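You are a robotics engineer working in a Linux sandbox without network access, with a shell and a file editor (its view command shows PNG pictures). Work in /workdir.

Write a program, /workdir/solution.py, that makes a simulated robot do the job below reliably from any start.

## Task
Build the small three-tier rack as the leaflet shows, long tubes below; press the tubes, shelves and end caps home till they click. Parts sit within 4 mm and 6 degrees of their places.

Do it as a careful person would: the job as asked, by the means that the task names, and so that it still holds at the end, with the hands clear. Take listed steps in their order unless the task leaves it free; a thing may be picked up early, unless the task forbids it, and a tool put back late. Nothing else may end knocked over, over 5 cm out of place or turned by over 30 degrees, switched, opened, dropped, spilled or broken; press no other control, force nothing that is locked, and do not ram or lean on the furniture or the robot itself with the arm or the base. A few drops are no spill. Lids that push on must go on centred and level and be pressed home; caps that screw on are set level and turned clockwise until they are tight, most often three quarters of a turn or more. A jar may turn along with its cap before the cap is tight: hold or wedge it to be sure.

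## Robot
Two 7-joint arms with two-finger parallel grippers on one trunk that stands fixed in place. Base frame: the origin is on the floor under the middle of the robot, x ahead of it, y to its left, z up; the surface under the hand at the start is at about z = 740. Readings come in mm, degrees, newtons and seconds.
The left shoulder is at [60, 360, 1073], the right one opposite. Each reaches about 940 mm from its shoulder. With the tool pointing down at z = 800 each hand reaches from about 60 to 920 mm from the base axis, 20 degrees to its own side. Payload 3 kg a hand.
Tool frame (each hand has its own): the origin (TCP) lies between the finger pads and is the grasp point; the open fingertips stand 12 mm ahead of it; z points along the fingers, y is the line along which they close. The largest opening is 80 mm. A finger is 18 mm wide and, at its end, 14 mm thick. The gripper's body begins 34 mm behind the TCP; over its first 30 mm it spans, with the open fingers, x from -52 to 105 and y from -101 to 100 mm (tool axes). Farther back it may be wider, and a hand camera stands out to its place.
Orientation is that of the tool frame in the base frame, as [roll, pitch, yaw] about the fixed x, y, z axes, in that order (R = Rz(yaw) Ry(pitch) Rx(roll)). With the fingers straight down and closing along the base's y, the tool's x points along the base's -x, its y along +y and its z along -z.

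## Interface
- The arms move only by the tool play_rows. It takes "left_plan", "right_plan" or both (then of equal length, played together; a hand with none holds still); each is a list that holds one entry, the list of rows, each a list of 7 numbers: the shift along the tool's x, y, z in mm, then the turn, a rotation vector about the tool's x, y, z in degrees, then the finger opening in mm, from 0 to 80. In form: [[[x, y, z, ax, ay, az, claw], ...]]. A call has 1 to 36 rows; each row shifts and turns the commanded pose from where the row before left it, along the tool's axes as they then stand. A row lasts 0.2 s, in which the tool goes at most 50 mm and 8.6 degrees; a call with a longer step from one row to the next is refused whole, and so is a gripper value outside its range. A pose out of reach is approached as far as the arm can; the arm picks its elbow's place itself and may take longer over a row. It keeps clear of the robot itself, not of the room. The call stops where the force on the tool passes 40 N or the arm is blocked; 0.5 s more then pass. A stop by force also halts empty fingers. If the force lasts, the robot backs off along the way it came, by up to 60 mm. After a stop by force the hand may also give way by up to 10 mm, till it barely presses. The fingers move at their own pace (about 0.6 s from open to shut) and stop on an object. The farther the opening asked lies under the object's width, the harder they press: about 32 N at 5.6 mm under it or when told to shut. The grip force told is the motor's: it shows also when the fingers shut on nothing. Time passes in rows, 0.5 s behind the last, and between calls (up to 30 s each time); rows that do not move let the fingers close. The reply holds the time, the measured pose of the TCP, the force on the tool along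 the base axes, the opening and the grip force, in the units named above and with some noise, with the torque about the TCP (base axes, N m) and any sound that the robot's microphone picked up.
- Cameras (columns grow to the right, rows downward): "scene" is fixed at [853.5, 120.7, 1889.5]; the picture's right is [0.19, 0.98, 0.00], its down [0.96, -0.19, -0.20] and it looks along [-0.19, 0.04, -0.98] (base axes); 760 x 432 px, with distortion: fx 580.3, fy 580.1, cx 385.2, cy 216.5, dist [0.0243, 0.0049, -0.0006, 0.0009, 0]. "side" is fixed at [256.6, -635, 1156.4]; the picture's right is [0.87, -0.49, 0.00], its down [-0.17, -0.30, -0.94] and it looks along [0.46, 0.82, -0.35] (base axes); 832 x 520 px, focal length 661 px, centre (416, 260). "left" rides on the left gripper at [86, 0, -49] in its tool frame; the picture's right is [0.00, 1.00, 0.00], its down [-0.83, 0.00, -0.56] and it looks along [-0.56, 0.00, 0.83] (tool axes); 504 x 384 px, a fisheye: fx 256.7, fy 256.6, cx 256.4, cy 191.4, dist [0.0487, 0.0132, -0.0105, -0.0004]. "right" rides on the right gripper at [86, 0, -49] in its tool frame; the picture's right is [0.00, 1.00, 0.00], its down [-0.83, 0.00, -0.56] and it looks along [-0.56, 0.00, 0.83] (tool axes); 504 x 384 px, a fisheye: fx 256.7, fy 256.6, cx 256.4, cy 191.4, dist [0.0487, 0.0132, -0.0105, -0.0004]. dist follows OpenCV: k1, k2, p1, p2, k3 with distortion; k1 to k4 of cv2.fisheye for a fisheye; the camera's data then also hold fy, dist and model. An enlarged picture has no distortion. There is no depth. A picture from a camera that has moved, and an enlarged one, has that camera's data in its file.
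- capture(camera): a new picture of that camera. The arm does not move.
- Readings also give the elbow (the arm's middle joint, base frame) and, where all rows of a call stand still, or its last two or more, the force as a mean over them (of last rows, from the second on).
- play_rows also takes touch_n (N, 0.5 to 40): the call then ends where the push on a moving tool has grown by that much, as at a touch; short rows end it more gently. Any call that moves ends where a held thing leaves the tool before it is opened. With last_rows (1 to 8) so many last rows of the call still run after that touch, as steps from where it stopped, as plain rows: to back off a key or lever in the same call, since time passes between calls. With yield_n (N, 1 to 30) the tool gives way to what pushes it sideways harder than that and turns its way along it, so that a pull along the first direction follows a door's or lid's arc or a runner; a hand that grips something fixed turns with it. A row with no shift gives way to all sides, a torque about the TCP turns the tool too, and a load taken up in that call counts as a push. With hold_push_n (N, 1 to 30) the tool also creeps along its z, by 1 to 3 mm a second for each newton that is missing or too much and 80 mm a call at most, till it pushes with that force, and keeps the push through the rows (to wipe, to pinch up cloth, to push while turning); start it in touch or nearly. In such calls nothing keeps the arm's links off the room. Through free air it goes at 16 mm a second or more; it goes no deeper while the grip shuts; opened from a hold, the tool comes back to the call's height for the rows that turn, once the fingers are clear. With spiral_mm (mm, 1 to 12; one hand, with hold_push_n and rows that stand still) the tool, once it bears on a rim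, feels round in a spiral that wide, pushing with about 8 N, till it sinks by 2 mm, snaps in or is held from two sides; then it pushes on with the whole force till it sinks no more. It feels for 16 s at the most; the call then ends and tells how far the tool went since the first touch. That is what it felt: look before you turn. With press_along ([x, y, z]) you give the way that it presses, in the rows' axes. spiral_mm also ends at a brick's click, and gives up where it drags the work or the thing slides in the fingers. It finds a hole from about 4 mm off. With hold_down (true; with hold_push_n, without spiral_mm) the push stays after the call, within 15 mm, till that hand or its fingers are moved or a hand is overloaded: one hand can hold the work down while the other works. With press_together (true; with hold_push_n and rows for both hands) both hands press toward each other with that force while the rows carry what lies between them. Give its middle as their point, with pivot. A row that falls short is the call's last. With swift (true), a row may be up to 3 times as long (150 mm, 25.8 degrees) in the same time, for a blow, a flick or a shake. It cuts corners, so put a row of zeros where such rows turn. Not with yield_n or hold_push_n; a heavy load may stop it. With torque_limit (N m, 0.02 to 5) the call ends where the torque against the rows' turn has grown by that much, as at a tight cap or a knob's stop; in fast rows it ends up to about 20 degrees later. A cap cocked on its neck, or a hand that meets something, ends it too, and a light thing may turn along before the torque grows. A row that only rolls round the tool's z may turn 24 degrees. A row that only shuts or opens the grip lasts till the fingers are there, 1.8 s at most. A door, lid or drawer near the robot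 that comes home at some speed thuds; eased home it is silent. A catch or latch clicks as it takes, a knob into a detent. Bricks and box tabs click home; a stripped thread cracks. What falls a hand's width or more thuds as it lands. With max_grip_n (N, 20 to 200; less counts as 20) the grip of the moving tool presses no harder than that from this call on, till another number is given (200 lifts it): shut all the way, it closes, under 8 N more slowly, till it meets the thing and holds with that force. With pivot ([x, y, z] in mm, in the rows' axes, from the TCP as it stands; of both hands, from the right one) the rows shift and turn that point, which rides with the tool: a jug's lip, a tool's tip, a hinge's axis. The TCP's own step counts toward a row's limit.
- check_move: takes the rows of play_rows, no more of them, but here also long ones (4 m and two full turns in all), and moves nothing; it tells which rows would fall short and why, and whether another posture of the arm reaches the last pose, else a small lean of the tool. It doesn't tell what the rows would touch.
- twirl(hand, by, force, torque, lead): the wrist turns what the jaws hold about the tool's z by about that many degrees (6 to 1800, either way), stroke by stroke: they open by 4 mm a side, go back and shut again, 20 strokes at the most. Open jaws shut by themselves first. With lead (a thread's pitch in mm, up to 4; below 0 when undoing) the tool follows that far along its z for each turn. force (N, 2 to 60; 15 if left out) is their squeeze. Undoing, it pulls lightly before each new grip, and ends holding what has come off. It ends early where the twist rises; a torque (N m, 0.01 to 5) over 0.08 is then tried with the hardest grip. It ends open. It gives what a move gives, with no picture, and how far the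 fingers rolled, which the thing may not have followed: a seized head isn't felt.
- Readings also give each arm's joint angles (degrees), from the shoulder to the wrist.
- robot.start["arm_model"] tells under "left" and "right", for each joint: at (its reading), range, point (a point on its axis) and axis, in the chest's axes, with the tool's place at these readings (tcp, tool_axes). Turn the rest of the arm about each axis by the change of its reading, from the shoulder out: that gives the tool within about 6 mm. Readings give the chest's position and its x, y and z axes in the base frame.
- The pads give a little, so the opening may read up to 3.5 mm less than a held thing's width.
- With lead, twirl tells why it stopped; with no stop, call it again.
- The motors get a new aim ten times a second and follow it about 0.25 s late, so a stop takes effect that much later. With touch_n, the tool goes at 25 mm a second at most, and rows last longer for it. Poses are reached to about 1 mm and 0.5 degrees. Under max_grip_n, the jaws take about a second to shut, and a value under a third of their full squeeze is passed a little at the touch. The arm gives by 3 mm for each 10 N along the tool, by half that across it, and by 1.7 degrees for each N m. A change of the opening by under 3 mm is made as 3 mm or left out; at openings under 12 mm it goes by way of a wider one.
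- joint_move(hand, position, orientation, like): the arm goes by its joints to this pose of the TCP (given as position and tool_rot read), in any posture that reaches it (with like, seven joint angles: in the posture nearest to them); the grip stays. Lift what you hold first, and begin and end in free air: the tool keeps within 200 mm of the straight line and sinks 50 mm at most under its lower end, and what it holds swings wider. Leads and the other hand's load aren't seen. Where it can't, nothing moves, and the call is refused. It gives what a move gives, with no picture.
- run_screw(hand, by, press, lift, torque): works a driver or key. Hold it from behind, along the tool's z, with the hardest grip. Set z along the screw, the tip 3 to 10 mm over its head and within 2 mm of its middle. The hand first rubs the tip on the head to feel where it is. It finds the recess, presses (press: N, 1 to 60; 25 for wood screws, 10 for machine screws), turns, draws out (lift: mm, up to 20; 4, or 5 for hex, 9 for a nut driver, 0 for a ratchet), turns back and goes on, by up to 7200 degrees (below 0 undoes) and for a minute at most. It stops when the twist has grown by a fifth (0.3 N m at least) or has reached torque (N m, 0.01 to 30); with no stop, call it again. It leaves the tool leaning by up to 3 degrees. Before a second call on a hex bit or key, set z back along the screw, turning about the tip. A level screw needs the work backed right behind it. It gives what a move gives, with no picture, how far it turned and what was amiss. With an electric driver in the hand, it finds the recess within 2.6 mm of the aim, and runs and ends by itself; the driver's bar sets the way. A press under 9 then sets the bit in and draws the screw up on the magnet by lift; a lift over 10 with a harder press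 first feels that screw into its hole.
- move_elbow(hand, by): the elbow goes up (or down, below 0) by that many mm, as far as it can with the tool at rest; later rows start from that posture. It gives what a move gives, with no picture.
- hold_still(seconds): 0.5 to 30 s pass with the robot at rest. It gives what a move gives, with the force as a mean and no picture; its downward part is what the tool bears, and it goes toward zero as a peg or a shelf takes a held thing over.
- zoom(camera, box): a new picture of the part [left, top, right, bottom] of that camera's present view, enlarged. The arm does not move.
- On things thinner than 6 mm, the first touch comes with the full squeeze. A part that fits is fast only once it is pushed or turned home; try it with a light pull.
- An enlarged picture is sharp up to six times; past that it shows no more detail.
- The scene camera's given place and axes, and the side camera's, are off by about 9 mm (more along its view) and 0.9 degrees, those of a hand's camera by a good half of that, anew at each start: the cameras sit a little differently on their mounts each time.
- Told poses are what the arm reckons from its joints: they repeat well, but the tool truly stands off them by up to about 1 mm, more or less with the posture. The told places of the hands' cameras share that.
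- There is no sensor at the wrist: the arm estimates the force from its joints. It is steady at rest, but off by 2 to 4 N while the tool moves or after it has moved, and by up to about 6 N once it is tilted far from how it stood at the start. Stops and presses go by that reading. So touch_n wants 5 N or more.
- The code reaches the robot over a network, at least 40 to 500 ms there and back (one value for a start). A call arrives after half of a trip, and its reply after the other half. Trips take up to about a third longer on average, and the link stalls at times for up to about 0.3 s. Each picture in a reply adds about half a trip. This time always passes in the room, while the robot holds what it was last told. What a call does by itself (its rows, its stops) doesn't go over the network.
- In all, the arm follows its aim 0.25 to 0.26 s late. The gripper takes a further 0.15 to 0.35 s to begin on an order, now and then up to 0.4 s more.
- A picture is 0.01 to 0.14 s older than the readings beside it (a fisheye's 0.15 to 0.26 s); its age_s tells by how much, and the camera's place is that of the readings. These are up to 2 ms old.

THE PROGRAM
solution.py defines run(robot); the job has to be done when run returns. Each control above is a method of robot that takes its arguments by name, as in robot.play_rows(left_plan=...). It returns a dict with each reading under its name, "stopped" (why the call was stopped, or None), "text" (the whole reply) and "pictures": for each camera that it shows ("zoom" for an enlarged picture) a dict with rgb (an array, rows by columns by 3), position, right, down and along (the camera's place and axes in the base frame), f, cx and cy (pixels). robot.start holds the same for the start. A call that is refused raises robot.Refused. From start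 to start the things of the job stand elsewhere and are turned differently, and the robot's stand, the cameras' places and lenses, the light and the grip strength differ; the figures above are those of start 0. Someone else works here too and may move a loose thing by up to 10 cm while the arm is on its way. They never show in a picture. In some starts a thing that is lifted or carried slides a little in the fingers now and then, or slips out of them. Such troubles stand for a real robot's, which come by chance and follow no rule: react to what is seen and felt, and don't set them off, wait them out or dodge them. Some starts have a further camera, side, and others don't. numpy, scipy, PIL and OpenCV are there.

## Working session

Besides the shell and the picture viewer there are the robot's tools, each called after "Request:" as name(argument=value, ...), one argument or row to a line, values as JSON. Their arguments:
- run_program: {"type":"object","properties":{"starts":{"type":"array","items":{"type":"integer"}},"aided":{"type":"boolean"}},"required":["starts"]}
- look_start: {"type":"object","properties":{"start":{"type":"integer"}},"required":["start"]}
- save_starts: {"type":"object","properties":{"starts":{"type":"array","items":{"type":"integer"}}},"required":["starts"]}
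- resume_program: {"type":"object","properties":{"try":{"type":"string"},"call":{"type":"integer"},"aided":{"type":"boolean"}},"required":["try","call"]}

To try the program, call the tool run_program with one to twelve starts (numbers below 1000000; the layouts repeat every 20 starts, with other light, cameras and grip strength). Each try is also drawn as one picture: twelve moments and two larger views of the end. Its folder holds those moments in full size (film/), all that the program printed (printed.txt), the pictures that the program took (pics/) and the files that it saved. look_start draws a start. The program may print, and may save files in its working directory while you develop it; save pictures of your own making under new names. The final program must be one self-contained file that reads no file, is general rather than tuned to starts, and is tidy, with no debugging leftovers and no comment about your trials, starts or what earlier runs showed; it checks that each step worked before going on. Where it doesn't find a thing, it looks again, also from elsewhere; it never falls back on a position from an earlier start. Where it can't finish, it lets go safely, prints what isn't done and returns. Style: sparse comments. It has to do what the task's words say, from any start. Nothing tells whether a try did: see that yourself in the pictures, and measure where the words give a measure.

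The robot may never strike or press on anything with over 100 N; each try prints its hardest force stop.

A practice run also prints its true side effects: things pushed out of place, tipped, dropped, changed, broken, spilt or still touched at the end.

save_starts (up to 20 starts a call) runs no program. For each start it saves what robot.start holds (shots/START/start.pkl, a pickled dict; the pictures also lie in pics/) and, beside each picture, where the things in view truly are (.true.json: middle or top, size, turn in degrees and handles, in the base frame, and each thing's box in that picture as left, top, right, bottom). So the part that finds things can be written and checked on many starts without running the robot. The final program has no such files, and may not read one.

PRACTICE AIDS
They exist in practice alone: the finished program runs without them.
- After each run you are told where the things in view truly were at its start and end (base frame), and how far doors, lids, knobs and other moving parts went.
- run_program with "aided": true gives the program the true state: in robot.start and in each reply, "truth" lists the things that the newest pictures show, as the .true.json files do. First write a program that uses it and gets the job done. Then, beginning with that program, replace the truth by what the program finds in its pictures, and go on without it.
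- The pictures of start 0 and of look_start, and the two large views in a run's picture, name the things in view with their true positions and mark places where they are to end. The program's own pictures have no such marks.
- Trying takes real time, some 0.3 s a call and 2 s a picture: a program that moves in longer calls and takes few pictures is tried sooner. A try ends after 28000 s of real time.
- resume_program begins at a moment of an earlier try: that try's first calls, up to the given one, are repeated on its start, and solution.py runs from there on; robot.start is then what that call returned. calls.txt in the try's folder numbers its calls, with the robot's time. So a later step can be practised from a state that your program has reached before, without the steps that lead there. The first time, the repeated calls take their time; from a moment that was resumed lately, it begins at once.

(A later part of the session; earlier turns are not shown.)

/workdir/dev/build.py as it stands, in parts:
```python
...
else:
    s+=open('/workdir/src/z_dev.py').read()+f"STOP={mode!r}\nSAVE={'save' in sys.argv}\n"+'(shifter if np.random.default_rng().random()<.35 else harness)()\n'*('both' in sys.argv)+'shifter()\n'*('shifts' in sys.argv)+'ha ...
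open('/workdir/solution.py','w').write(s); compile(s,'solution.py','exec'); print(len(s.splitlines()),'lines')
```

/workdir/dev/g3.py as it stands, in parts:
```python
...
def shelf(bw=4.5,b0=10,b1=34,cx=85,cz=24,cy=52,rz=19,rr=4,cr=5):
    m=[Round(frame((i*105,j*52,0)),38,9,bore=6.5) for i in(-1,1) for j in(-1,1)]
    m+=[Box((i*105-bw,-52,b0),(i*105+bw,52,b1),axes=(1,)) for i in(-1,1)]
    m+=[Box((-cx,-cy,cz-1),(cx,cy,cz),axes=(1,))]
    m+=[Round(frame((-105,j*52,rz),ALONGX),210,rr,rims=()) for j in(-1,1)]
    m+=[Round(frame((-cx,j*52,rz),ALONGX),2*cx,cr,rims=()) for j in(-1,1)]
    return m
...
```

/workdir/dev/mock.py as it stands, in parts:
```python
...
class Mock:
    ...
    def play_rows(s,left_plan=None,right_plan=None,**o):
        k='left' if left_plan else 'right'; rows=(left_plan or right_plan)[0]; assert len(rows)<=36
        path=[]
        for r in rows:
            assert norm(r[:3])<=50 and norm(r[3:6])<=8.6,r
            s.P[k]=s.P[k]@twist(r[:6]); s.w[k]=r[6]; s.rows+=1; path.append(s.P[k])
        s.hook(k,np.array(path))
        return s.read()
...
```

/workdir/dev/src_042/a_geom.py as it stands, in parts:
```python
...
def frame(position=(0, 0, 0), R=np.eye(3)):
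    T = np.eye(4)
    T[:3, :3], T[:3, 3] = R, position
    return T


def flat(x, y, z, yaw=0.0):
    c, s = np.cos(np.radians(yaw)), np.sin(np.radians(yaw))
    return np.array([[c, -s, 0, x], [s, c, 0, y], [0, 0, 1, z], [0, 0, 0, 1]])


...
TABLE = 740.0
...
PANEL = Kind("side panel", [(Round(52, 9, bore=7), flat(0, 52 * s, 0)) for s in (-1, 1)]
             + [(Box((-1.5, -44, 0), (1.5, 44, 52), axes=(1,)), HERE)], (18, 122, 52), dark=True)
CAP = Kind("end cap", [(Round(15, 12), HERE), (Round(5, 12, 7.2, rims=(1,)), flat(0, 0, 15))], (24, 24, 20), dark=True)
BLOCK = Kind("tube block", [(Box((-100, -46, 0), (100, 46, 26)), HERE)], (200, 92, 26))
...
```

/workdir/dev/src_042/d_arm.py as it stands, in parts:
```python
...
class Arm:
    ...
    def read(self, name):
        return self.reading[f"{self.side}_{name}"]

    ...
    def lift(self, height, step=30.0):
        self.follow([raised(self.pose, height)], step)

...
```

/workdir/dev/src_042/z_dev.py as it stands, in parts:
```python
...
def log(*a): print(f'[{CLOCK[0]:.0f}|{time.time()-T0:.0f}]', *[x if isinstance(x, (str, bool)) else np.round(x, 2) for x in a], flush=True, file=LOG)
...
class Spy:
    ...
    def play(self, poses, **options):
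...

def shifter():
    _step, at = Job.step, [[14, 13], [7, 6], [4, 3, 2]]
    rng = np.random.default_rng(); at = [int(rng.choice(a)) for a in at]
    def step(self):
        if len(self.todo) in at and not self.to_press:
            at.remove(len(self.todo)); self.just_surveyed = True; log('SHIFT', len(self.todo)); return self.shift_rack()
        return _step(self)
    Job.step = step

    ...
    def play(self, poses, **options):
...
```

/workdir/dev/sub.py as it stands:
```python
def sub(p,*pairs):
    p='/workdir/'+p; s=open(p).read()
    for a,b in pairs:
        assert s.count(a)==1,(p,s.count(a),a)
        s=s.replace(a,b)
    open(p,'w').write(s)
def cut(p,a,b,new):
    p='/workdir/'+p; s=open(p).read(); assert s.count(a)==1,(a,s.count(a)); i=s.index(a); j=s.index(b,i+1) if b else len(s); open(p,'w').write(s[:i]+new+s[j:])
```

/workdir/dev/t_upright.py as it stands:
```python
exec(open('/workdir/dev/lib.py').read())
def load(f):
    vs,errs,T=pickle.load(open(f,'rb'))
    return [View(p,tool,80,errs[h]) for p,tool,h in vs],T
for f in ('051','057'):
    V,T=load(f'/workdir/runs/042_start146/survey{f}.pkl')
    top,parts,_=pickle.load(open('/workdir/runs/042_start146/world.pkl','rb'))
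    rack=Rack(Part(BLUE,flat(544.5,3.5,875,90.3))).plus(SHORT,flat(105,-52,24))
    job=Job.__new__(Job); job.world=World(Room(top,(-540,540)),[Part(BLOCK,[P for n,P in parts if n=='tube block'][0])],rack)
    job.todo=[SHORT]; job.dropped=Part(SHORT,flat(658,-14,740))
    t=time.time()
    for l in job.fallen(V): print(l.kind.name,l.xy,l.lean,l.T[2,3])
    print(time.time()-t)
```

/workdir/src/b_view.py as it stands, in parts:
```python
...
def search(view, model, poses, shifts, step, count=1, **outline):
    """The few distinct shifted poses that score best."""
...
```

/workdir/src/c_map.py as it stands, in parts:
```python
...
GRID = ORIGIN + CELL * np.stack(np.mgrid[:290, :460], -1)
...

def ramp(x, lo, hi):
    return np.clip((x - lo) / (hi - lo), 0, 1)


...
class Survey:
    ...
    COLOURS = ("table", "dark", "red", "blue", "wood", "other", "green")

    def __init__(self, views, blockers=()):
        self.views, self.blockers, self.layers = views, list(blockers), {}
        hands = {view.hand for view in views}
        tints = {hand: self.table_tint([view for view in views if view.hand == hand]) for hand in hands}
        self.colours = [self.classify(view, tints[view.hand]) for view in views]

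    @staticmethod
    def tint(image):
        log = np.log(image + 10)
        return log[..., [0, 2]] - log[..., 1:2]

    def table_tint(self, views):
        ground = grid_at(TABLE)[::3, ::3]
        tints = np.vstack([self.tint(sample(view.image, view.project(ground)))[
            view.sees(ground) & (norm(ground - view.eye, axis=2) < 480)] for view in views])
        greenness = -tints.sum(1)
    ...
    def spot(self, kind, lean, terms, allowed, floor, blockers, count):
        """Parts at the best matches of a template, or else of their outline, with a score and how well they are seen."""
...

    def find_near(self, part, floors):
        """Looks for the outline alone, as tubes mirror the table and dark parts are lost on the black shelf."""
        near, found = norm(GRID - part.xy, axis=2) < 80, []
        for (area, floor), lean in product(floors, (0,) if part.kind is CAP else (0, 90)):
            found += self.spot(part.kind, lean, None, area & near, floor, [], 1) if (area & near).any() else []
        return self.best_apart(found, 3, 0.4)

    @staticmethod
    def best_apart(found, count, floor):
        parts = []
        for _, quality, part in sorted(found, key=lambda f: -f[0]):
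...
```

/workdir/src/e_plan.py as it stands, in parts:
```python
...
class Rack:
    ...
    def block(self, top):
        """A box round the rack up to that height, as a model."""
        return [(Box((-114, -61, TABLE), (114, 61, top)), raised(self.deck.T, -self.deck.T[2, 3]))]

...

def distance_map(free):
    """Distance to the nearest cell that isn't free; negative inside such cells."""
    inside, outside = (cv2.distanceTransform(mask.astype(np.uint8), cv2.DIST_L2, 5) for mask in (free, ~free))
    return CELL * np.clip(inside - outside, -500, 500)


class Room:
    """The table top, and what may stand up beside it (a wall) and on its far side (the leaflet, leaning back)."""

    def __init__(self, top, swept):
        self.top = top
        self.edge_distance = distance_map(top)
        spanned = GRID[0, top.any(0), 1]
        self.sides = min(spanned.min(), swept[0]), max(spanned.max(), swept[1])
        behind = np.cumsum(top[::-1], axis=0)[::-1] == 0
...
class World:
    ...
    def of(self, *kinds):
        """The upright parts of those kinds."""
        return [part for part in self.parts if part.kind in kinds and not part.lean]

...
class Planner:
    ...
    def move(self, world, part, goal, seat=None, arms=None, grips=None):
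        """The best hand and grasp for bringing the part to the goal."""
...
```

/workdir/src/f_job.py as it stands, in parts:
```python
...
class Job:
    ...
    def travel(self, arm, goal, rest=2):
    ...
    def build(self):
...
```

```bash
cd /workdir && python3 - <<'E'
exec(open('/workdir/dev/sub.py').read())
cut('src/c_map.py','    def find_near(self','    @staticmethod\n    def best_apart',
'''    def find_near(self, part, floors):
        """Looks for the outline alone, as tubes mirror the table and dark parts are lost on the black shelf."""
        near, found = norm(GRID - part.xy, axis=2) < 80, []
        for area, floor in floors:
            for lean, allowed in (0, near & area), (90, near & (distance_map(area) > 20) & (floor > 0)):
                if allowed.any() and not (lean and part.kind is CAP):
                    found += self.spot(part.kind, lean, None, allowed, floor, [], 1)
        return self.best_apart(found, 3, 0.4)

''')
s=open('/workdir/src/e_plan.py').read()
i=s.index('def distance_map'); j=s.index('class Room')
d=s[i:j]; open('/workdir/src/e_plan.py','w').write(s[:i]+s[j:])
sub('src/c_map.py',('def ramp(x',d+'def ramp(x'))
sub('src/z_dev.py',('def shifter():','''def decker():
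    rng = np.random.default_rng(); _pick = Job.pick
    plan = {int(rng.choice([18, 17, 16, 15])): rng.choice(['deck', 'deck', 'block', 'table']), int(rng.choice([11, 10, 9, 8])): rng.choice(['deck', 'deck', 'block', 'table'])}
    if rng.random() < .5: plan[int(rng.choice([14, 13]))] = 'deck'
    def pick(self, move):
        _pick(self, move)
        where = move.seat is not None and not move.taker and plan.pop(len(self.todo), None)
        if where:
            arm, w = move.arm, self.world; deck, block = w.rack.deck.T, w.of(BLOCK)[0].T
            T = deck @ flat(rng.uniform(-50, 50), rng.uniform(-25, 25), 24) if where == 'deck' else block @ flat(rng.uniform(-70, 70), 0, 26) if where == 'block' else flat(*(deck[:2, 3] * .45 + block[:2, 3] * .55), TABLE)
            held = arm.pose @ arm.load.T
            self.travel(arm, frame(T[:3, 3] + [0, 0, 70 if arm.load.kind is PANEL else rng.uniform(25, 60)] - held[:3, 3]) @ arm.pose)
            log('DROP', arm.load.kind.name, where, T[:3, 3])
            arm.robot.play_rows(**{arm.side + '_plan': [[[0., 0, 0, 0, 0, 0, 26.]] * 3]}); arm.robot.hold_still(seconds=1.)
    def deliver(self, move, origin):
        move.arm.play([move.arm.pose]) if False else None
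        return _deliver(self, move, origin)
    _deliver = Job.deliver
    Job.pick = pick

def shifter():'''))
E
cat dev/build.py; python3 dev/t_upright.py | grep -v "^  "
```

```text
import sys,re,glob
mode=sys.argv[1] if len(sys.argv)>1 else 'dev'
s=''.join(open(f).read() for f in sorted(glob.glob('/workdir/src/[a-y]_*.py')))
if mode=='final':
    s=''.join(l for l in s.splitlines(True) if not l.strip().startswith('log(') and not l.rstrip().endswith('# dev'))
else:
    s+=open('/workdir/src/z_dev.py').read()+f"STOP={mode!r}\nSAVE={'save' in sys.argv}\n"+'(shifter if np.random.default_rng().random()<.35 else harness)()\n'*('both' in sys.argv)+'shifter()\n'*('shifts' in sys.argv)+'harness()\n'*('drops' in sys.argv)+'toppler()\n'*('topple' in sys.argv)+'righter()\n'*('right' in sys.argv)
open('/workdir/solution.py','w').write(s); compile(s,'solution.py','exec'); print(len(s.splitlines()),'lines')
short tube [682.42 -31.52] 0 740.0
short tube [588.09 -54.05] 90 904.0
short tube [740.26 -24.52] 0 766.0074191601652
5.900879144668579
short tube [682.23 -31.67] 0 740.0
short tube [739.43 -24.6 ] 0 766.0074191601652
short tube [590.85 -16.26] 90 904.0
5.947295427322388
```

```bash
cd /workdir && python3 - <<'E'
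exec(open('/workdir/dev/sub.py').read())
cut('src/z_dev.py','def decker():','def shifter():','''def decker():
    rng = np.random.default_rng(); _insert, _step = Job.insert, Job.step
    plan = {int(rng.choice([18, 17, 16, 15])): rng.choice(['deck', 'deck', 'block', 'table']), int(rng.choice([11, 10, 9, 8])): rng.choice(['deck', 'deck', 'block', 'table'])}
    if rng.random() < .5: plan[int(rng.choice([14, 13]))] = 'deck'
    def insert(self, arm, seat):
        where = plan.pop(len(self.todo), None)
        if where:
            w = self.world; deck, block = w.rack.deck.T, w.of(BLOCK)[0].T
            T = deck @ flat(rng.uniform(-50, 50), rng.uniform(-25, 25), 24) if where == 'deck' else block @ flat(rng.uniform(-70, 70), 0, 26) if where == 'block' else flat(*(deck[:2, 3] * .45 + block[:2, 3] * .55), TABLE)
            held = arm.pose @ arm.load.T
            self.travel(arm, frame(T[:3, 3] + [0, 0, 110 if arm.load.kind is PANEL else rng.uniform(25, 60) + 50 * (where == 'block')] - held[:3, 3]) @ arm.pose)
            log('DROP', arm.load.kind.name, str(where), T[:3, 3])
            arm.robot.play_rows(**{arm.side + '_plan': [[[0., 0, 0, 0, 0, 0, 26.]] * 3]}); arm.robot.hold_still(seconds=1.)
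            arm.lift(40)
        return _insert(self, arm, seat)
    def step(self):
        if len(self.todo) <= 7: self.todo = []; return
        return _step(self)
    Job.insert, Job.step = insert, step

''')
sub('dev/build.py',("+'shifter()\\n'*('shifts' in sys.argv)","+'decker()\\n'*('deck' in sys.argv)+'shifter()\\n'*('shifts' in sys.argv)"))
E
python3 dev/build.py dev save deck
```

```text
2148 lines
```

Request:
run_program(
  starts=[148,149,150,151,152,153],
  aided=true,
)

```text
start 148: the program ran to its end; ended at 1177 s after 630 calls; force stops 0; side effects: none; picture: runs/043_start148/film.png
truly, at the start (base frame, mm): black rack shelf middle [760.0, 138.0, 759.0], turned -97.0 degrees; stiff side panel middle [504.0, -229.0, 766.0], turned -13.0 degrees; stiff side panel middle [632.0, -305.0, 766.0], turned 109.0 degrees; stiff side panel middle [682.0, -61.0, 766.0], turned 179.0 degrees; stiff side panel middle [518.0, -84.0, 766.0], turned -176.0 degrees; long rack tube middle [835.0, -93.0, 807.0], turned -82.0 degrees; long rack tube middle [842.0, -140.0, 807.0], turned -82.0 degrees; long rack tube middle [848.0, -188.0, 807.0], turned -82.0 degrees; long rack tube middle [855.0, -235.0, 807.0], turned -82.0 degrees; blue rack shelf middle [763.0, 459.0, 759.0], turned -112.0 degrees; short rack tube middle [788.0, -99.0, 790.0], turned -82.0 degrees; short rack tube middle [794.0, -147.0, 790.0], turned -82.0 degrees; short rack tube middle [801.0, -194.0, 790.0], turned -82.0 degrees; short rack tube middle [807.0, -242.0, 790.0], turned -82.0 degrees; red rack shelf middle [543.0, 474.0, 759.0], turned -86.0 degrees; end cap middle [545.0, 310.0, 750.0], turned 164.0 degrees
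truly, at the end (base frame, mm): black rack shelf middle [560.0, -19.0, 759.0], turned -91.0 degrees; stiff side panel middle [558.0, -124.0, 804.0], turned -91.0 degrees; stiff side panel middle [632.0, -305.0, 766.0], turned 109.0 degrees; stiff side panel middle [561.0, 86.0, 804.0], turned -91.0 degrees; stiff side panel middle [563.0, 219.0, 766.0], turned -90.0 degrees; long rack tube middle [506.0, -123.0, 827.0], turned -71.0 degrees; long rack tube middle [610.0, -125.0, 827.0], turned 60.0 degrees; long rack tube middle [510.0, 87.0, 827.0], turned -80.0 degrees; long rack tube middle [614.0, 85.0, 827.0], turned -73.0 degrees; blue rack shelf middle [560.0, -19.0, 894.0], turned -91.0 degrees; short rack tube middle [610.0, -125.0, 944.0], turned -91.0 degrees; short rack tube middle [506.0, -123.0, 944.0], turned 136.0 degrees; short rack tube middle [510.0, 87.0, 944.0], turned -102.0 degrees; short rack tube middle [614.0, 85.0, 944.0], turned -101.0 degrees; red rack shelf middle [543.0, 474.0, 759.0], turned -86.0 degrees; end cap middle [545.0, 310.0, 750.0], turned 164.0 degrees
Trouble: the long tube left the fingers
Trouble: the long tube left the fingers
Trouble: the long tube isn't where it was
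Not found yet: long tube
Trouble: the short tube left the fingers
The rack is built.

start 149: the program ran to its end; ended at 2013 s after 904 calls; force stops 0; side effects: none; picture: runs/043_start149/film.png
truly, at the start (base frame, mm): black rack shelf middle [718.0, 189.0, 759.0], turned 59.0 degrees; stiff side panel middle [667.0, -140.0, 766.0], turned 179.0 degrees; stiff side panel middle [527.0, -12.0, 766.0], turned -84.0 degrees; stiff side panel middle [530.0, -222.0, 766.0], turned -76.0 degrees; stiff side panel middle [556.0, -141.0, 766.0], turned -116.0 degrees; long rack tube middle [832.0, -36.0, 807.0], turned -113.0 degrees; long rack tube middle [814.0, -80.0, 807.0], turned -113.0 degrees; long rack tube middle [795.0, -124.0, 807.0], turned -113.0 degrees; long rack tube middle [777.0, -168.0, 807.0], turned -113.0 degrees; blue rack shelf middle [886.0, 532.0, 759.0], turned 179.0 degrees; short rack tube middle [788.0, -17.0, 790.0], turned -113.0 degrees; short rack tube middle [770.0, -61.0, 790.0], turned -113.0 degrees; short rack tube middle [751.0, -106.0, 790.0], turned -113.0 degrees; short rack tube middle [732.0, -150.0, 790.0], turned -113.0 degrees; red rack shelf middle [541.0, 520.0, 759.0], turned 85.0 degrees; end cap middle [707.0, 408.0, 750.0], turned -3.0 degrees
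truly, at the end (base frame, mm): black rack shelf middle [528.0, 35.0, 759.0], turned 90.0 degrees; stiff side panel middle [539.0, 36.0, 790.0], turned 172.0 degrees; stiff side panel middle [529.0, 140.0, 804.0], turned -90.0 degrees; stiff side panel middle [528.0, -70.0, 804.0], turned -90.0 degrees; stiff side panel middle [760.0, 254.0, 766.0], turned -135.0 degrees; long rack tube middle [476.0, -70.0, 827.0], turned -90.0 degrees; long rack tube middle [580.0, -70.0, 827.0], turned -110.0 degrees; long rack tube middle [476.0, 140.0, 827.0], turned -79.0 degrees; long rack tube middle [580.0, 140.0, 827.0], turned -83.0 degrees; blue rack shelf middle [528.0, 35.0, 894.0], turned 90.0 degrees; short rack tube middle [477.0, -70.0, 944.0], turned -120.0 degrees; short rack tube middle [581.0, -70.0, 944.0], turned -111.0 degrees; short rack tube middle [476.0, 140.0, 944.0], turned -102.0 degrees; short rack tube middle [580.0, 140.0, 944.0], turned -89.0 degrees; red rack shelf middle [541.0, 520.0, 759.0], turned 85.0 degrees; end cap middle [707.0, 408.0, 750.0], turned -3.0 degrees
Trouble: the long tube left the fingers
Trouble: the side panel left the fingers
Not found yet: side panel
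Not found yet: side panel
Not found yet: side panel
Trouble: the short tube left the fingers
Not found yet: side panel
Not found yet: side panel
Not found yet: side panel
Trouble: the fingers met something over the short tube
Not found yet: side panel
Not found yet: side panel
Not found yet: side panel
The rack is built.

start 150: the program ran to its end; ended at 933 s after 444 calls; force stops 0; side effects: none; picture: runs/043_start150/film.png
truly, at the start (base frame, mm): black rack shelf middle [703.0, 200.0, 759.0], turned 102.0 degrees; stiff side panel middle [523.0, -32.0, 766.0], turned -108.0 degrees; stiff side panel middle [591.0, -98.0, 766.0], turned -94.0 degrees; stiff side panel middle [530.0, 38.0, 766.0], turned 77.0 degrees; stiff side panel middle [530.0, -157.0, 766.0], turned 94.0 degrees; long rack tube middle [783.0, -48.0, 807.0], turned -103.0 degrees; long rack tube middle [773.0, -95.0, 807.0], turned -103.0 degrees; long rack tube middle [762.0, -141.0, 807.0], turned -103.0 degrees; long rack tube middle [751.0, -188.0, 807.0], turned -103.0 degrees; blue rack shelf middle [770.0, 510.0, 759.0], turned -94.0 degrees; short rack tube middle [736.0, -37.0, 790.0], turned -103.0 degrees; short rack tube middle [726.0, -84.0, 790.0], turned -103.0 degrees; short rack tube middle [715.0, -131.0, 790.0], turned -103.0 degrees; short rack tube middle [704.0, -177.0, 790.0], turned -103.0 degrees; red rack shelf middle [545.0, 500.0, 759.0], turned -97.0 degrees; end cap middle [580.0, 218.0, 750.0], turned -136.0 degrees
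truly, at the end (base frame, mm): black rack shelf middle [526.0, -30.0, 759.0], turned 90.0 degrees; stiff side panel middle [525.0, 75.0, 804.0], turned -90.0 degrees; stiff side panel middle [813.0, -267.0, 766.0], turned -90.0 degrees; stiff side panel middle [652.0, 453.0, 766.0], turned 180.0 degrees; stiff side panel middle [526.0, -135.0, 804.0], turned 91.0 degrees; long rack tube middle [474.0, -136.0, 827.0], turned -99.0 degrees; long rack tube middle [578.0, -135.0, 827.0], turned -121.0 degrees; long rack tube middle [577.0, 75.0, 827.0], turned -101.0 degrees; long rack tube middle [473.0, 74.0, 827.0], turned -102.0 degrees; blue rack shelf middle [526.0, -30.0, 894.0], turned -90.0 degrees; short rack tube middle [473.0, 74.0, 944.0], turned -90.0 degrees; short rack tube middle [577.0, 75.0, 944.0], turned -101.0 degrees; short rack tube middle [579.0, -135.0, 944.0], turned -151.0 degrees; short rack tube middle [475.0, -136.0, 944.0], turned -91.0 degrees; red rack shelf middle [545.0, 500.0, 759.0], turned -97.0 degrees; end cap middle [580.0, 218.0, 750.0], turned -136.0 degrees
Trouble: the end cap isn't where it was
Trouble: the long tube left the fingers
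Trouble: the right arm fell short
Trouble: the right arm fell short
The rack is built.

start 151: the program ran to its end; ended at 919 s after 500 calls; force stops 0; side effects: none; picture: runs/043_start151/film.png
truly, at the start (base frame, mm): black rack shelf middle [610.0, 182.0, 759.0], turned -90.0 degrees; stiff side panel middle [728.0, 117.0, 766.0], turned 23.0 degrees; stiff side panel middle [746.0, -53.0, 766.0], turned -13.0 degrees; stiff side panel middle [434.0, -167.0, 766.0], turned 55.0 degrees; stiff side panel middle [434.0, -52.0, 766.0], turned 79.0 degrees; long rack tube middle [590.0, -61.0, 807.0], turned -92.0 degrees; long rack tube middle [588.0, -109.0, 807.0], turned -92.0 degrees; long rack tube middle [586.0, -157.0, 807.0], turned -92.0 degrees; long rack tube middle [584.0, -205.0, 807.0], turned -92.0 degrees; blue rack shelf middle [696.0, 442.0, 759.0], turned -82.0 degrees; short rack tube middle [542.0, -59.0, 790.0], turned -92.0 degrees; short rack tube middle [540.0, -107.0, 790.0], turned -92.0 degrees; short rack tube middle [538.0, -155.0, 790.0], turned -92.0 degrees; short rack tube middle [536.0, -203.0, 790.0], turned -92.0 degrees; red rack shelf middle [535.0, 475.0, 759.0], turned 94.0 degrees; end cap middle [440.0, 259.0, 750.0], turned -54.0 degrees
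truly, at the end (base frame, mm): black rack shelf middle [529.0, 73.0, 759.0], turned 179.0 degrees; stiff side panel middle [543.0, 306.0, 766.0], turned 90.0 degrees; stiff side panel middle [424.0, 75.0, 804.0], turned -1.0 degrees; stiff side panel middle [434.0, -167.0, 766.0], turned 55.0 degrees; stiff side panel middle [635.0, 71.0, 804.0], turned 179.0 degrees; long rack tube middle [635.0, 123.0, 827.0], turned -60.0 degrees; long rack tube middle [633.0, 19.0, 827.0], turned -111.0 degrees; long rack tube middle [425.0, 126.0, 827.0], turned -69.0 degrees; long rack tube middle [423.0, 22.0, 827.0], turned -83.0 degrees; blue rack shelf middle [529.0, 73.0, 894.0], turned 179.0 degrees; short rack tube middle [423.0, 22.0, 944.0], turned -102.0 degrees; short rack tube middle [635.0, 123.0, 944.0], turned -31.0 degrees; short rack tube middle [633.0, 19.0, 944.0], turned -101.0 degrees; short rack tube middle [425.0, 126.0, 944.0], turned -60.0 degrees; red rack shelf middle [535.0, 475.0, 759.0], turned 94.0 degrees; end cap middle [440.0, 259.0, 750.0], turned -54.0 degrees
Trouble: the long tube left the fingers
Trouble: the blue shelf isn't where it was
Trouble: the short tube left the fingers
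The rack is built.

start 152: the program ran to its end; ended at 1075 s after 491 calls; force stops 0; side effects: none; picture: runs/043_start152/film.png
truly, at the start (base frame, mm): black rack shelf middle [627.0, 321.0, 759.0], turned 92.0 degrees; stiff side panel middle [674.0, -145.0, 766.0], turned 94.0 degrees; stiff side panel middle [442.0, -122.0, 766.0], turned -80.0 degrees; stiff side panel middle [582.0, -49.0, 766.0], turned 21.0 degrees; stiff side panel middle [594.0, 121.0, 766.0], turned -175.0 degrees; long rack tube middle [754.0, 116.0, 807.0], turned -93.0 degrees; long rack tube middle [751.0, 68.0, 807.0], turned -93.0 degrees; long rack tube middle [749.0, 21.0, 807.0], turned -93.0 degrees; long rack tube middle [747.0, -27.0, 807.0], turned -93.0 degrees; blue rack shelf middle [684.0, 610.0, 759.0], turned -107.0 degrees; short rack tube middle [706.0, 119.0, 790.0], turned -93.0 degrees; short rack tube middle [704.0, 71.0, 790.0], turned -93.0 degrees; short rack tube middle [701.0, 23.0, 790.0], turned -93.0 degrees; short rack tube middle [699.0, -25.0, 790.0], turned -93.0 degrees; red rack shelf middle [475.0, 579.0, 759.0], turned -103.0 degrees; end cap middle [432.0, 414.0, 750.0], turned -169.0 degrees
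truly, at the end (base frame, mm): black rack shelf middle [450.0, -17.0, 759.0], turned 91.0 degrees; stiff side panel middle [451.0, -122.0, 804.0], turned 91.0 degrees; stiff side panel middle [449.0, 89.0, 804.0], turned -89.0 degrees; stiff side panel middle [616.0, 307.0, 766.0], turned 59.0 degrees; stiff side panel middle [635.0, 397.0, 766.0], turned -120.0 degrees; long rack tube middle [397.0, 88.0, 827.0], turned -110.0 degrees; long rack tube middle [501.0, 89.0, 827.0], turned -170.0 degrees; long rack tube middle [399.0, -122.0, 827.0], turned -98.0 degrees; long rack tube middle [503.0, -121.0, 827.0], turned -93.0 degrees; blue rack shelf middle [450.0, -17.0, 894.0], turned 91.0 degrees; short rack tube middle [397.0, 88.0, 944.0], turned -118.0 degrees; short rack tube middle [501.0, 89.0, 944.0], turned -68.0 degrees; short rack tube middle [399.0, -122.0, 944.0], turned -122.0 degrees; short rack tube middle [503.0, -121.0, 944.0], turned -110.0 degrees; red rack shelf middle [475.0, 579.0, 759.0], turned -103.0 degrees; end cap middle [432.0, 414.0, 750.0], turned -169.0 degrees
Trouble: the long tube left the fingers
Trouble: the side panel left the fingers
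Trouble: the short tube left the fingers
The rack is built.

start 153: the program ran to its end; ended at 1192 s after 651 calls; force stops 0; side effects: none; picture: runs/043_start153/film.png
truly, at the start (base frame, mm): black rack shelf middle [666.0, 203.0, 759.0], turned -100.0 degrees; stiff side panel middle [519.0, 10.0, 766.0], turned 179.0 degrees; stiff side panel middle [420.0, -131.0, 766.0], turned 153.0 degrees; stiff side panel middle [533.0, -92.0, 766.0], turned 85.0 degrees; stiff side panel middle [432.0, -279.0, 766.0], turned 65.0 degrees; long rack tube middle [707.0, -82.0, 807.0], turned -88.0 degrees; long rack tube middle [709.0, -130.0, 807.0], turned -88.0 degrees; long rack tube middle [711.0, -178.0, 807.0], turned -88.0 degrees; long rack tube middle [712.0, -226.0, 807.0], turned -88.0 degrees; blue rack shelf middle [735.0, 476.0, 759.0], turned 161.0 degrees; short rack tube middle [659.0, -84.0, 790.0], turned -88.0 degrees; short rack tube middle [661.0, -132.0, 790.0], turned -88.0 degrees; short rack tube middle [663.0, -180.0, 790.0], turned -88.0 degrees; short rack tube middle [664.0, -228.0, 790.0], turned -88.0 degrees; red rack shelf middle [456.0, 476.0, 759.0], turned -102.0 degrees; end cap middle [532.0, 171.0, 750.0], turned -34.0 degrees
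truly, at the end (base frame, mm): black rack shelf middle [470.0, -52.0, 759.0], turned -90.0 degrees; stiff side panel middle [469.0, 53.0, 804.0], turned -90.0 degrees; stiff side panel middle [526.0, 272.0, 766.0], turned -90.0 degrees; stiff side panel middle [671.0, -319.0, 766.0], turned 92.0 degrees; stiff side panel middle [470.0, -157.0, 804.0], turned 90.0 degrees; long rack tube middle [522.0, 53.0, 827.0], turned -79.0 degrees; long rack tube middle [418.0, 53.0, 827.0], turned -90.0 degrees; long rack tube middle [522.0, -157.0, 827.0], turned -120.0 degrees; long rack tube middle [418.0, -157.0, 827.0], turned -70.0 degrees; blue rack shelf middle [470.0, -52.0, 894.0], turned 90.0 degrees; short rack tube middle [521.0, 54.0, 944.0], turned -90.0 degrees; short rack tube middle [417.0, 53.0, 944.0], turned -90.0 degrees; short rack tube middle [523.0, -156.0, 944.0], turned -120.0 degrees; short rack tube middle [686.0, -185.0, 811.0], turned -88.0 degrees; red rack shelf middle [456.0, 476.0, 759.0], turned -102.0 degrees; end cap middle [532.0, 171.0, 750.0], turned -34.0 degrees
Trouble: the long tube left the fingers
Trouble: the side panel left the fingers
Trouble: the short tube left the fingers
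Trouble: the fingers met something over the short tube
Trouble: the fingers met something over the short tube
Trouble: the fingers met something over the short tube
Trouble: the fingers met something over the short tube
Stopped: too many troubles. Not fitted: short tube, side panel, side panel, red shelf, end cap, end cap, end cap, end cap
```

```bash
cd /workdir; for s in 148 149 150 151 152 153; do echo == $s; grep -n "DROP\|TROUBLE\|INSPECT\|met some" runs/043_start$s/log.txt | cut -c1-170; done
```

```text
== 148
123:[305|355] DROP long tube deck [585.48 -49.21 764.  ]
124:[309|357] TROUBLE the long tube left the fingers
162:[374|413] INSPECT long tube 0.08 [ 854.91 -235.77] 0 97.85 T[-5.9 47.8 -0.5] tilt 0/0.0 dyaw 0
176:[396|436] INSPECT long tube 0.74 [583.99 -49.38] 0 -0.0 T[ 0.  -0.6  0.5] tilt 0/0.0 dyaw -82
218:[488|489] TROUBLE the long tube left the fingers
253:[545|531] INSPECT long tube 0.13 [ 826.75 -132.85] 0 97.89 T[ 9.2 39.9 -0.5] tilt 0/0.0 dyaw 0
257:[553|536] INSPECT long tube 0.08 [ 835.05 -180.75] 0 97.89 T[ 1.  87.7 -0.5] tilt 0/0.0 dyaw 0
261:[562|541] INSPECT long tube 0.1 [ 842.32 -237.96] 0 97.89 -
274:[574|557] INSPECT long tube 0.45 [ 566.03 -122.38] 90 179.64 -
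279:[578|560] TROUBLE the long tube isn't where it was
316:[643|624] INSPECT long tube 0.04 [ 879.61 -209.98] 90 97.72 -
320:[651|629] INSPECT long tube 0.06 [ 830.74 -134.48] 0 97.89 T[ 5.3 41.5 -0.5] tilt 0/0.0 dyaw 0
324:[660|634] INSPECT long tube 0.07 [ 837.35 -181.69] 0 97.89 T[-1.3 88.7 -0.5] tilt 0/0.0 dyaw 0
328:[668|639] INSPECT long tube 0.09 [ 842.91 -237.8 ] 0 97.89 -
341:[681|649] INSPECT long tube 0.2 [ 563.69 -113.94] 90 -0.12 -
345:[690|654] INSPECT long tube 0.28 [610.76 -57.98] 90 90.67 -
384:[755|710] INSPECT long tube 0.8 [ 669.3  -199.19] 90 99.48 T[-0.3 -0.8  0. ] tilt 90/90.0 dyaw 90
509:[1024|943] DROP short tube table [704.42 -99.97 740.  ]
510:[1028|948] TROUBLE the short tube left the fingers
544:[1089|1000] INSPECT short tube 0.1 [ 788.38 -156.88] 0 98.07 T[-0.4 57.9 -0. ] tilt 0/0.0 dyaw -0
548:[1098|1005] INSPECT short tube 0.13 [ 797.83 -192.1 ] 0 98.07 T[-9.8 93.1 -0. ] tilt 0/0.0 dyaw -0
553:[1108|1012] INSPECT short tube 0.16 [ 805.08 -239.9 ] 0 98.07 -
565:[1119|1022] INSPECT short tube 0.72 [704.56 -99.64] 0 0.0 T[ 0.4 -0.4  0. ] tilt 0/0.0 dyaw -83
== 149
119:[339|333] DROP long tube block [788.09 -80.61 766.01]
120:[344|335] TROUBLE the long tube left the fingers
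151:[413|387] INSPECT side panel 0.85 [657.96  39.76] 0 172.99 T[ 0.  -0.8  0. ] tilt 0/0.0 dyaw 0
157:[427|394] INSPECT long tube 0.23 [554.52 640.65] 90 176.3 -
163:[444|402] INSPECT long tube 0.13 [ 771.41 -167.19] 0 67.08 T[23.6 43.2 -0.5] tilt 0/0.0 dyaw -0
176:[461|418] INSPECT long tube 0.69 [788.97 -81.22] 0 -0.0 T[-1.   1.2 -0.5] tilt 0/0.0 dyaw 66
238:[597|502] DROP side panel deck [540.37  37.49 764.  ]
239:[602|504] TROUBLE the side panel left the fingers
283:[688|639] INSPECT side panel 0.42 [538.45  37.29] 0 172.96 T[0.6 0.7 0. ] tilt 0/0.0 dyaw -1
290:[705|646] INSPECT side panel 0.19 [493.94  -2.59] 90 178.86 T[45.1 40.6 17. ] tilt 0/90.0 dyaw -7
294:[720|654] INSPECT side panel 0.08 [584.17  95.28] 0 173.24 T[-45.2 -57.3  24. ] tilt 0/0.0 dyaw -1
322:[790|708] INSPECT side panel 0.18 [696.39 457.87] 0 10.03 T[ -9.4 100.1   0. ] tilt 0/0.0 dyaw -10
326:[800|722] INSPECT end cap 0.81 [707.26 408.85] 0 0.0 T[-0.3 -0.9  0. ] tilt 0/0.0 dyaw -3
346:[842|787] INSPECT side panel 0.24 [495.82  19.78] 90 -0.13 T[43.2 18.2 17. ] tilt 0/90.0 dyaw -8
391:[926|900] INSPECT side panel 0.34 [498.52  77.73] 90 179.87 T[ 40.5 -39.7  17. ] tilt 0/90.0 dyaw -8
447:[1066|1026] DROP short tube block [ 774.04 -113.63  766.  ]
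448:[1071|1030] TROUBLE the short tube left the fingers
481:[1135|1083] INSPECT side panel 0.15 [675.84 321.42] 0 58.06 T[ 84.2 -67.4   0. ] tilt 0/0.0 dyaw -13
486:[1146|1096] INSPECT end cap 0.25 [481.67 147.99] 90 90.29 -
490:[1162|1108] INSPECT end cap 0.11 [561.19 154.08] 134 -20.04 -
494:[1174|1118] INSPECT end cap 0.09 [532.   157.12] 134 -29.79 -
500:[1194|1128] INSPECT short tube 0.23 [ 761.12 -113.35] 0 66.77 T[11.9 -0.7 21. ] tilt 0/0.0 dyaw 0
505:[1210|1145] INSPECT end cap 0.73 [634.1  344.38] 0 10.1 T[72.9 63.6  0. ] tilt 0/0.0 dyaw -13
525:[1248|1178] INSPECT short tube 0.78 [ 773.06 -114.23] 0 -0.0 T[-0.1  0.2 -0. ] tilt 0/0.0 dyaw 67
565:[1324|1234] INSPECT side panel 0.15 [999.94 -99.91] 90 87.25 -
570:[1340|1243] INSPECT short tube 0.43 [883.12 129.14] 90 101.58 -
615:[1420|1312] INSPECT short tube 0.42 [881.98 133.06] 90 101.58 -
641:[1478|1357] met something 0 9.29
643:[1482|1359] met something 1.5 9.19
645:[1487|1361] met something -1.5 9.69
646:[1487|1361] TROUBLE the fingers met something over the short tube
680:[1551|1403] INSPECT side panel 0.2 [676.34 317.2 ] 0 60.13 T[ 83.7 -63.2   0. ] tilt 0/0.0 dyaw -15
685:[1563|1412] INSPECT end cap 0.24 [481.24 148.67] 134 98.11 -
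689:[1576|1422] INSPECT end cap 0.1 [514.7  154.25] 90 179.82 -
693:[1589|1432] INSPECT end cap 0.12 [560.86 154.07] 90 -0.27 -
699:[1604|1438] INSPECT short tube 0.29 [572.31 639.04] 90 -5.65 -
705:[1619|1445] INSPECT short tube 0.16 [831.88 -40.03] 0 66.85 T[-43.9  22.   -0. ] tilt 0/0.0 dyaw 0
709:[1630|1450] INSPECT short tube 0.1 [807.28 -79.49] 0 66.85 T[-38.3  17.5  -0. ] tilt 0/0.0 dyaw 0
713:[1640|1454] INSPECT short tube 0.3 [ 790.83 -120.58] 0 66.85 T[-17.8   6.6  21. ] tilt 0/0.0 dyaw 0
717:[1650|1459] INSPECT short tube 0.13 [ 769.33 -166.74] 0 66.85 T[ 3.7 52.7 21. ] tilt 0/0.0 dyaw 0
721:[1660|1464] INSPECT short tube 0.76 [769.95 -62.5 ] 0 67.06 T[-1.   0.5 -0. ] tilt 0/0.0 dyaw -0
725:[1670|1469] INSPECT short tube 0.74 [788.69 -18.83] 0 67.06 T[-0.7  0.8 -0. ] tilt 0/0.0 dyaw -0
729:[1683|1480] INSPECT end cap 0.75 [634.35 344.29] 0 10.1 T[72.7 63.7  0. ] tilt 0/0.0 dyaw -13
733:[1699|1487] INSPECT short tube 0.39 [883.4  133.51] 90 101.66 -
776:[1767|1537] INSPECT side panel 0.15 [1001.8  -100.25] 90 87.22 -
780:[1777|1542] INSPECT short tube 0.22 [ 761.15 -112.99] 0 66.86 T[11.9 -1.  21. ] tilt 0/0.0 dyaw 0
784:[1787|1547] INSPECT short tube 0.13 [ 731.18 -152.86] 0 66.86 T[41.8 38.9 21. ] tilt 0/0.0 dyaw 0
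789:[1802|1554] INSPECT short tube 0.22 [883.81 133.6 ] 90 101.38 -
807:[1834|1583] INSPECT short tube 0.78 [ 773.12 -114.33] 0 -0.0 T[-0.1  0.3 -0. ] tilt 0/0.0 dyaw 67
849:[1903|1631] INSPECT short tube 0.79 [ 773.07 -114.31] 0 -0.0 T[-0.1  0.3 -0. ] tilt 0/0.0 dyaw 67
== 150
104:[264|318] TROUBLE the end cap isn't where it was
131:[328|367] INSPECT end cap 0.91 [561.91  -6.97] 0 0.0 -
179:[492|490] DROP long tube deck [511.5  -25.94 764.  ]
180:[497|492] TROUBLE the long tube left the fingers
213:[561|536] INSPECT long tube 0.09 [783.04 628.3 ] 90 177.02 -
217:[574|543] INSPECT long tube 0.1 [ 746.12 -186.5 ] 0 76.94 T[25.9 92.5 -0.5] tilt 0/0.0 dyaw 0
221:[584|548] INSPECT long tube 0.14 [ 756.63 -139.81] 0 76.94 T[15.4 45.8 -0.5] tilt 0/0.0 dyaw 0
235:[605|579] INSPECT long tube 0.58 [511.71 -23.87] 0 0.0 T[-0.7 -0.1  0.5] tilt 0/0.0 dyaw 78
345:[826|733] TROUBLE the right arm fell short
347:[828|735] TROUBLE the right arm fell short
== 151
176:[395|398] DROP long tube table [546.45 -40.04 740.  ]
177:[399|400] TROUBLE the long tube left the fingers
210:[462|450] INSPECT long tube 0.09 [ 580.82 -109.31] 0 87.76 T[-33.8  69.3  20.5] tilt 0/0.0 dyaw 0
214:[470|455] INSPECT long tube 0.11 [588.74 -62.85] 0 87.76 T[-41.7  22.8  20.5] tilt 0/0.0 dyaw 0
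218:[479|460] INSPECT long tube 0.08 [ 576.44 -155.55] 0 87.76 -
222:[488|465] INSPECT long tube 0.1 [ 576.35 -203.58] 0 87.76 -
241:[503|479] INSPECT long tube 0.77 [546.14 -41.09] 0 -0.0 T[ 0.9  1.1 -0.5] tilt 0/0.0 dyaw 88
289:[596|547] TROUBLE the blue shelf isn't where it was
382:[780|704] DROP short tube block [563.37 -88.59 766.03]
383:[784|706] TROUBLE the short tube left the fingers
407:[844|760] INSPECT short tube 0.18 [576.04 -75.34] 0 87.87 T[-11.  -13.7  21. ] tilt 0/0.0 dyaw 0
413:[860|768] INSPECT short tube 0.21 [577.56 -99.97] 0 87.87 T[-12.6  11.   21. ] tilt 0/0.0 dyaw 0
417:[868|773] INSPECT short tube 0.1 [ 575.42 -203.48] 0 87.87 T[-10.4 114.5  21. ] tilt 0/0.0 dyaw 0
421:[877|778] INSPECT short tube 0.12 [ 575.98 -155.67] 0 87.87 T[-11.   66.7  21. ] tilt 0/0.0 dyaw 0
434:[893|793] INSPECT short tube 0.76 [563.33 -89.13] 0 -0.0 T[ 1.7  0.1 -0. ] tilt 0/0.0 dyaw 88
== 152
115:[285|297] DROP long tube table [603.86  18.38 740.  ]
116:[290|299] TROUBLE the long tube left the fingers
148:[363|351] INSPECT long tube 0.11 [741.25 -25.94] 0 87.56 T[ 8.7 45.9 -0.5] tilt 0/0.0 dyaw 0
159:[380|360] INSPECT long tube 0.7 [604.03  19.96] 0 0.0 T[-1.  -2.  -0.5] tilt 0/0.0 dyaw 86
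224:[526|453] DROP side panel deck [450.66  -8.04 764.  ]
225:[531|455] TROUBLE the side panel left the fingers
254:[593|496] INSPECT side panel 0.14 [ 747.28 -174.11] 0 28.83 T[-73.3  29.1   0. ] tilt 0/0.0 dyaw 65
258:[602|501] INSPECT side panel 0.03 [ 618.28 -189.68] 0 7.86 T[55.7 44.7  0. ] tilt 0/0.0 dyaw 86
266:[621|514] INSPECT side panel 0.1 [490.34 661.37] 90 76.84 T[-106.3    5.6   -7. ] tilt 0/90.0 dyaw -77
280:[666|599] INSPECT side panel 0.76 [450.3   -8.58] 0 45.29 T[-0.3 -0.4  0. ] tilt 0/0.0 dyaw -0
366:[880|754] DROP short tube block [727.53  60.65 766.01]
367:[885|757] TROUBLE the short tube left the fingers
390:[948|805] INSPECT short tube 0.11 [690.93  16.51] 0 87.94 T[14.1 51.5 -0. ] tilt 0/0.0 dyaw 0
395:[963|813] INSPECT short tube 0.1 [697.38 -26.13] 0 87.94 T[29.6 85.1 21. ] tilt 0/0.0 dyaw 0
408:[984|834] INSPECT short tube 0.68 [727.61  60.7 ] 0 0.0 T[-0.6 -1.7 -0. ] tilt 0/0.0 dyaw 88
== 153
120:[307|340] DROP long tube table [ 589.18 -109.33  740.  ]
121:[311|341] TROUBLE the long tube left the fingers
154:[379|399] INSPECT long tube 0.12 [702.19 -80.39] 0 92.22 T[  6.8 -48.6  -0.5] tilt 0/0.0 dyaw -0
173:[393|412] INSPECT long tube 0.74 [ 589.9  -109.24] 0 -0.0 T[ 0.1  1.2 -0.5] tilt 0/0.0 dyaw -89
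237:[513|492] DROP side panel deck [471.84 -12.48 764.  ]
238:[518|494] TROUBLE the side panel left the fingers
271:[580|564] INSPECT side panel 0.11 [448.67 377.27] 0 71.47 -
288:[623|631] INSPECT side panel 0.73 [471.87 -13.26] 0 90.07 T[0.1 1.3 0. ] tilt 0/0.0 dyaw -0
397:[843|812] DROP short tube block [ 685.64 -184.06  766.02]
398:[847|814] TROUBLE the short tube left the fingers
424:[910|872] INSPECT short tube 0.11 [ 701.68 -127.16] 0 92.14 T[-15.7 -57.8  21. ] tilt 0/0.0 dyaw -0
429:[920|879] INSPECT short tube 0.15 [ 707.6  -223.44] 0 92.14 T[-21.6  38.4  21. ] tilt 0/0.0 dyaw -0
433:[928|886] INSPECT short tube 0.43 [ 698.9  -183.42] 0 92.14 T[-12.9  -1.6  21. ] tilt 0/0.0 dyaw -0
439:[936|894] met something 0 7.27
441:[939|897] met something 1.5 7.37
443:[943|902] met something -1.5 7.37
444:[943|902] TROUBLE the fingers met something over the short tube
470:[1004|967] INSPECT short tube 0.26 [733.46 -97.69] 90 92.17 T[-47.5 -87.3  66. ] tilt 0/90.0 dyaw -0
474:[1012|974] INSPECT short tube 0.42 [ 698.51 -183.53] 0 92.14 T[-12.5  -1.5  21. ] tilt 0/0.0 dyaw -0
480:[1020|979] met something 0 7.28
482:[1024|981] met something 1.5 7.28
484:[1028|984] met something -1.5 7.38
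485:[1028|984] TROUBLE the fingers met something over the short tube
511:[1085|1029] INSPECT short tube 0.12 [ 702.14 -127.23] 0 92.15 T[-16.1 -57.8  21. ] tilt 0/0.0 dyaw -0
515:[1094|1035] INSPECT short tube 0.43 [ 698.4  -183.24] 0 92.15 T[-12.4  -1.8  21. ] tilt 0/0.0 dyaw -0
521:[1101|1040] met something 0 7.58
523:[1105|1043] met something 1.5 7.58
525:[1109|1045] met something -1.5 7.68
526:[1109|1045] TROUBLE the fingers met something over the short tube
552:[1173|1100] INSPECT short tube 0.44 [ 698.82 -183.62] 0 92.16 T[-12.8  -1.4  21. ] tilt 0/0.0 dyaw -0
558:[1180|1104] met something 0 7.08
560:[1184|1106] met something 1.5 7.48
562:[1188|1108] met something -1.5 7.08
563:[1188|1108] TROUBLE the fingers met something over the short tube
```

```bash
cd /workdir && sed -n 279,283p runs/043_start149/log.txt | cut -c1-150; sed -n 276,280p runs/043_start152/log.txt | cut -c1-150;  sed -n 335,350p runs/043_start150/log.txt | cut -c1-250; grep -h "INSPECT" runs/0[34]*/log.txt | python3 -c "
import sys,re,numpy as np,collections
D=collections.defaultdict(list)
for l in sys.stdin:
    m=re.search(r'INSPECT (\w+ \w+) ([\d.]+) \[.*?\] (\d+) \S+ (T\[(.*?)\] tilt (\d+)|-)',l)
    if not m: continue
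    k=m[1].split()[-1]; q=float(m[2]); true=m[5] and np.linalg.norm([float(x) for x in m[5].split()])<4
    if k=='cap': continue
    D[k,int(m[3])>0,bool(true)].append(q)
for k in sorted(D): v=np.sort(D[k]); print(k,len(v),v[:14] if k[2] else v[-14:])
"
```

```text
[648|624] small side panel 0 0 [592. -22.] 172.0 0.41 0.28
[648|625] close left 2.26
[688|639]    pic o048_inspect
[688|639]    pic o049_inspect
[688|639] INSPECT side panel 0.42 [538.45  37.29] 0 172.96 T[0.6 0.7 0. ] tilt 0/0.0 dyaw -1
[621|584] close right 2.26
[658|595]    straight right [  8.5  10.2  33.1 130.   -8.7  42.   45.6] 0.3 [-0.6   0.08 -0.2   0.1   0.3  -0.  ]
[666|599]    pic o046_inspect
[666|599]    pic o047_inspect
[666|599] INSPECT side panel 0.76 [450.3   -8.58] 0 45.29 T[-0.3 -0.4  0. ] tilt 0/0.0 dyaw -0
[791|708] level 0.35 1.97
[791|708] DONE blue shelf 11
[803|716]    .. left [526.1 -32.2 912. ] [ -0.75  -0.63 -21.     0.1   -0.1    0.  ] [ 0.  -0.6  1. ] 0.0 stopped in row 16 (left hand): the force on the tool changed by as much as was asked; the  {'heard': 'snap', 'stopped in row 16 (left hand)': "t
[803|716] pressed True 1.0 [ 0.  -0.6  1. ]
[804|717] PICK short tube right [725.25 -85.38] 0.6 36.95 0.0  
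[808|720]    straight left [ 20.6 -44.6 -20.6 147.1 -14.8  76.2   9.3] 1.4 [-0.5 -0.1 -0.2 -0.1  0.1  0.1]
[815|725]    pic o068_pick
[815|725] seen short tube 0.79 [726.39 -84.32 745.02] 76.95 [1.14 1.06 0.  ] T[-0.4  0.3 -0. ] tilt 0/0.0 dyaw 0
[821|728] gripped 9.1 -0.82
[826|733]    .. right [646.3 -75.8 860.7] [ -1.31  -0.09 -14.53  -1.6    1.7   -0.08] [-1.5 -3.6 28.3] 9.0   
[826|733] TROUBLE the right arm fell short
[828|735]    .. right [642.4 -75.6 915.8] [ 2.52  2.1  15.05  1.7  -1.7   0.08] [-0.4  0.4 -1.9] 9.0   
[828|735] TROUBLE the right arm fell short
[831|741]    pic o069_rack
[831|741] rack 0.82 [526.63 -30.29 875.14] 90.04 [1.28 1.27 0.14]
[838|746] held short tube 0.62 [-0.35  0.16  0.01  0.12  0.17  0.  ]
('panel', False, False) 33 [0.13 0.13 0.14 0.14 0.14 0.15 0.15 0.15 0.16 0.18 0.18 0.2  0.21 0.21]
('panel', False, True) 12 [0.42 0.44 0.56 0.56 0.59 0.71 0.73 0.76 0.83 0.85 0.88 0.89]
('panel', True, False) 33 [0.14 0.15 0.15 0.15 0.17 0.17 0.18 0.18 0.18 0.19 0.24 0.34 0.38 0.47]
('panel', True, True) 20 [0.61 0.62 0.64 0.65 0.65 0.66 0.66 0.67 0.67 0.68 0.73 0.75 0.76 0.78]
('tube', False, False) 109 [0.19 0.2  0.2  0.2  0.21 0.21 0.21 0.22 0.23 0.3  0.42 0.43 0.43 0.44]
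('tube', False, True) 14 [0.58 0.68 0.69 0.7  0.72 0.74 0.74 0.74 0.76 0.76 0.77 0.78 0.78 0.79]
('tube', True, False) 45 [0.32 0.33 0.34 0.37 0.38 0.39 0.4  0.4  0.42 0.43 0.43 0.45 0.46 0.51]
('tube', True, True) 29 [0.29 0.37 0.39 0.39 0.41 0.43 0.43 0.49 0.51 0.54 0.55 0.55 0.58 0.6 ]
```

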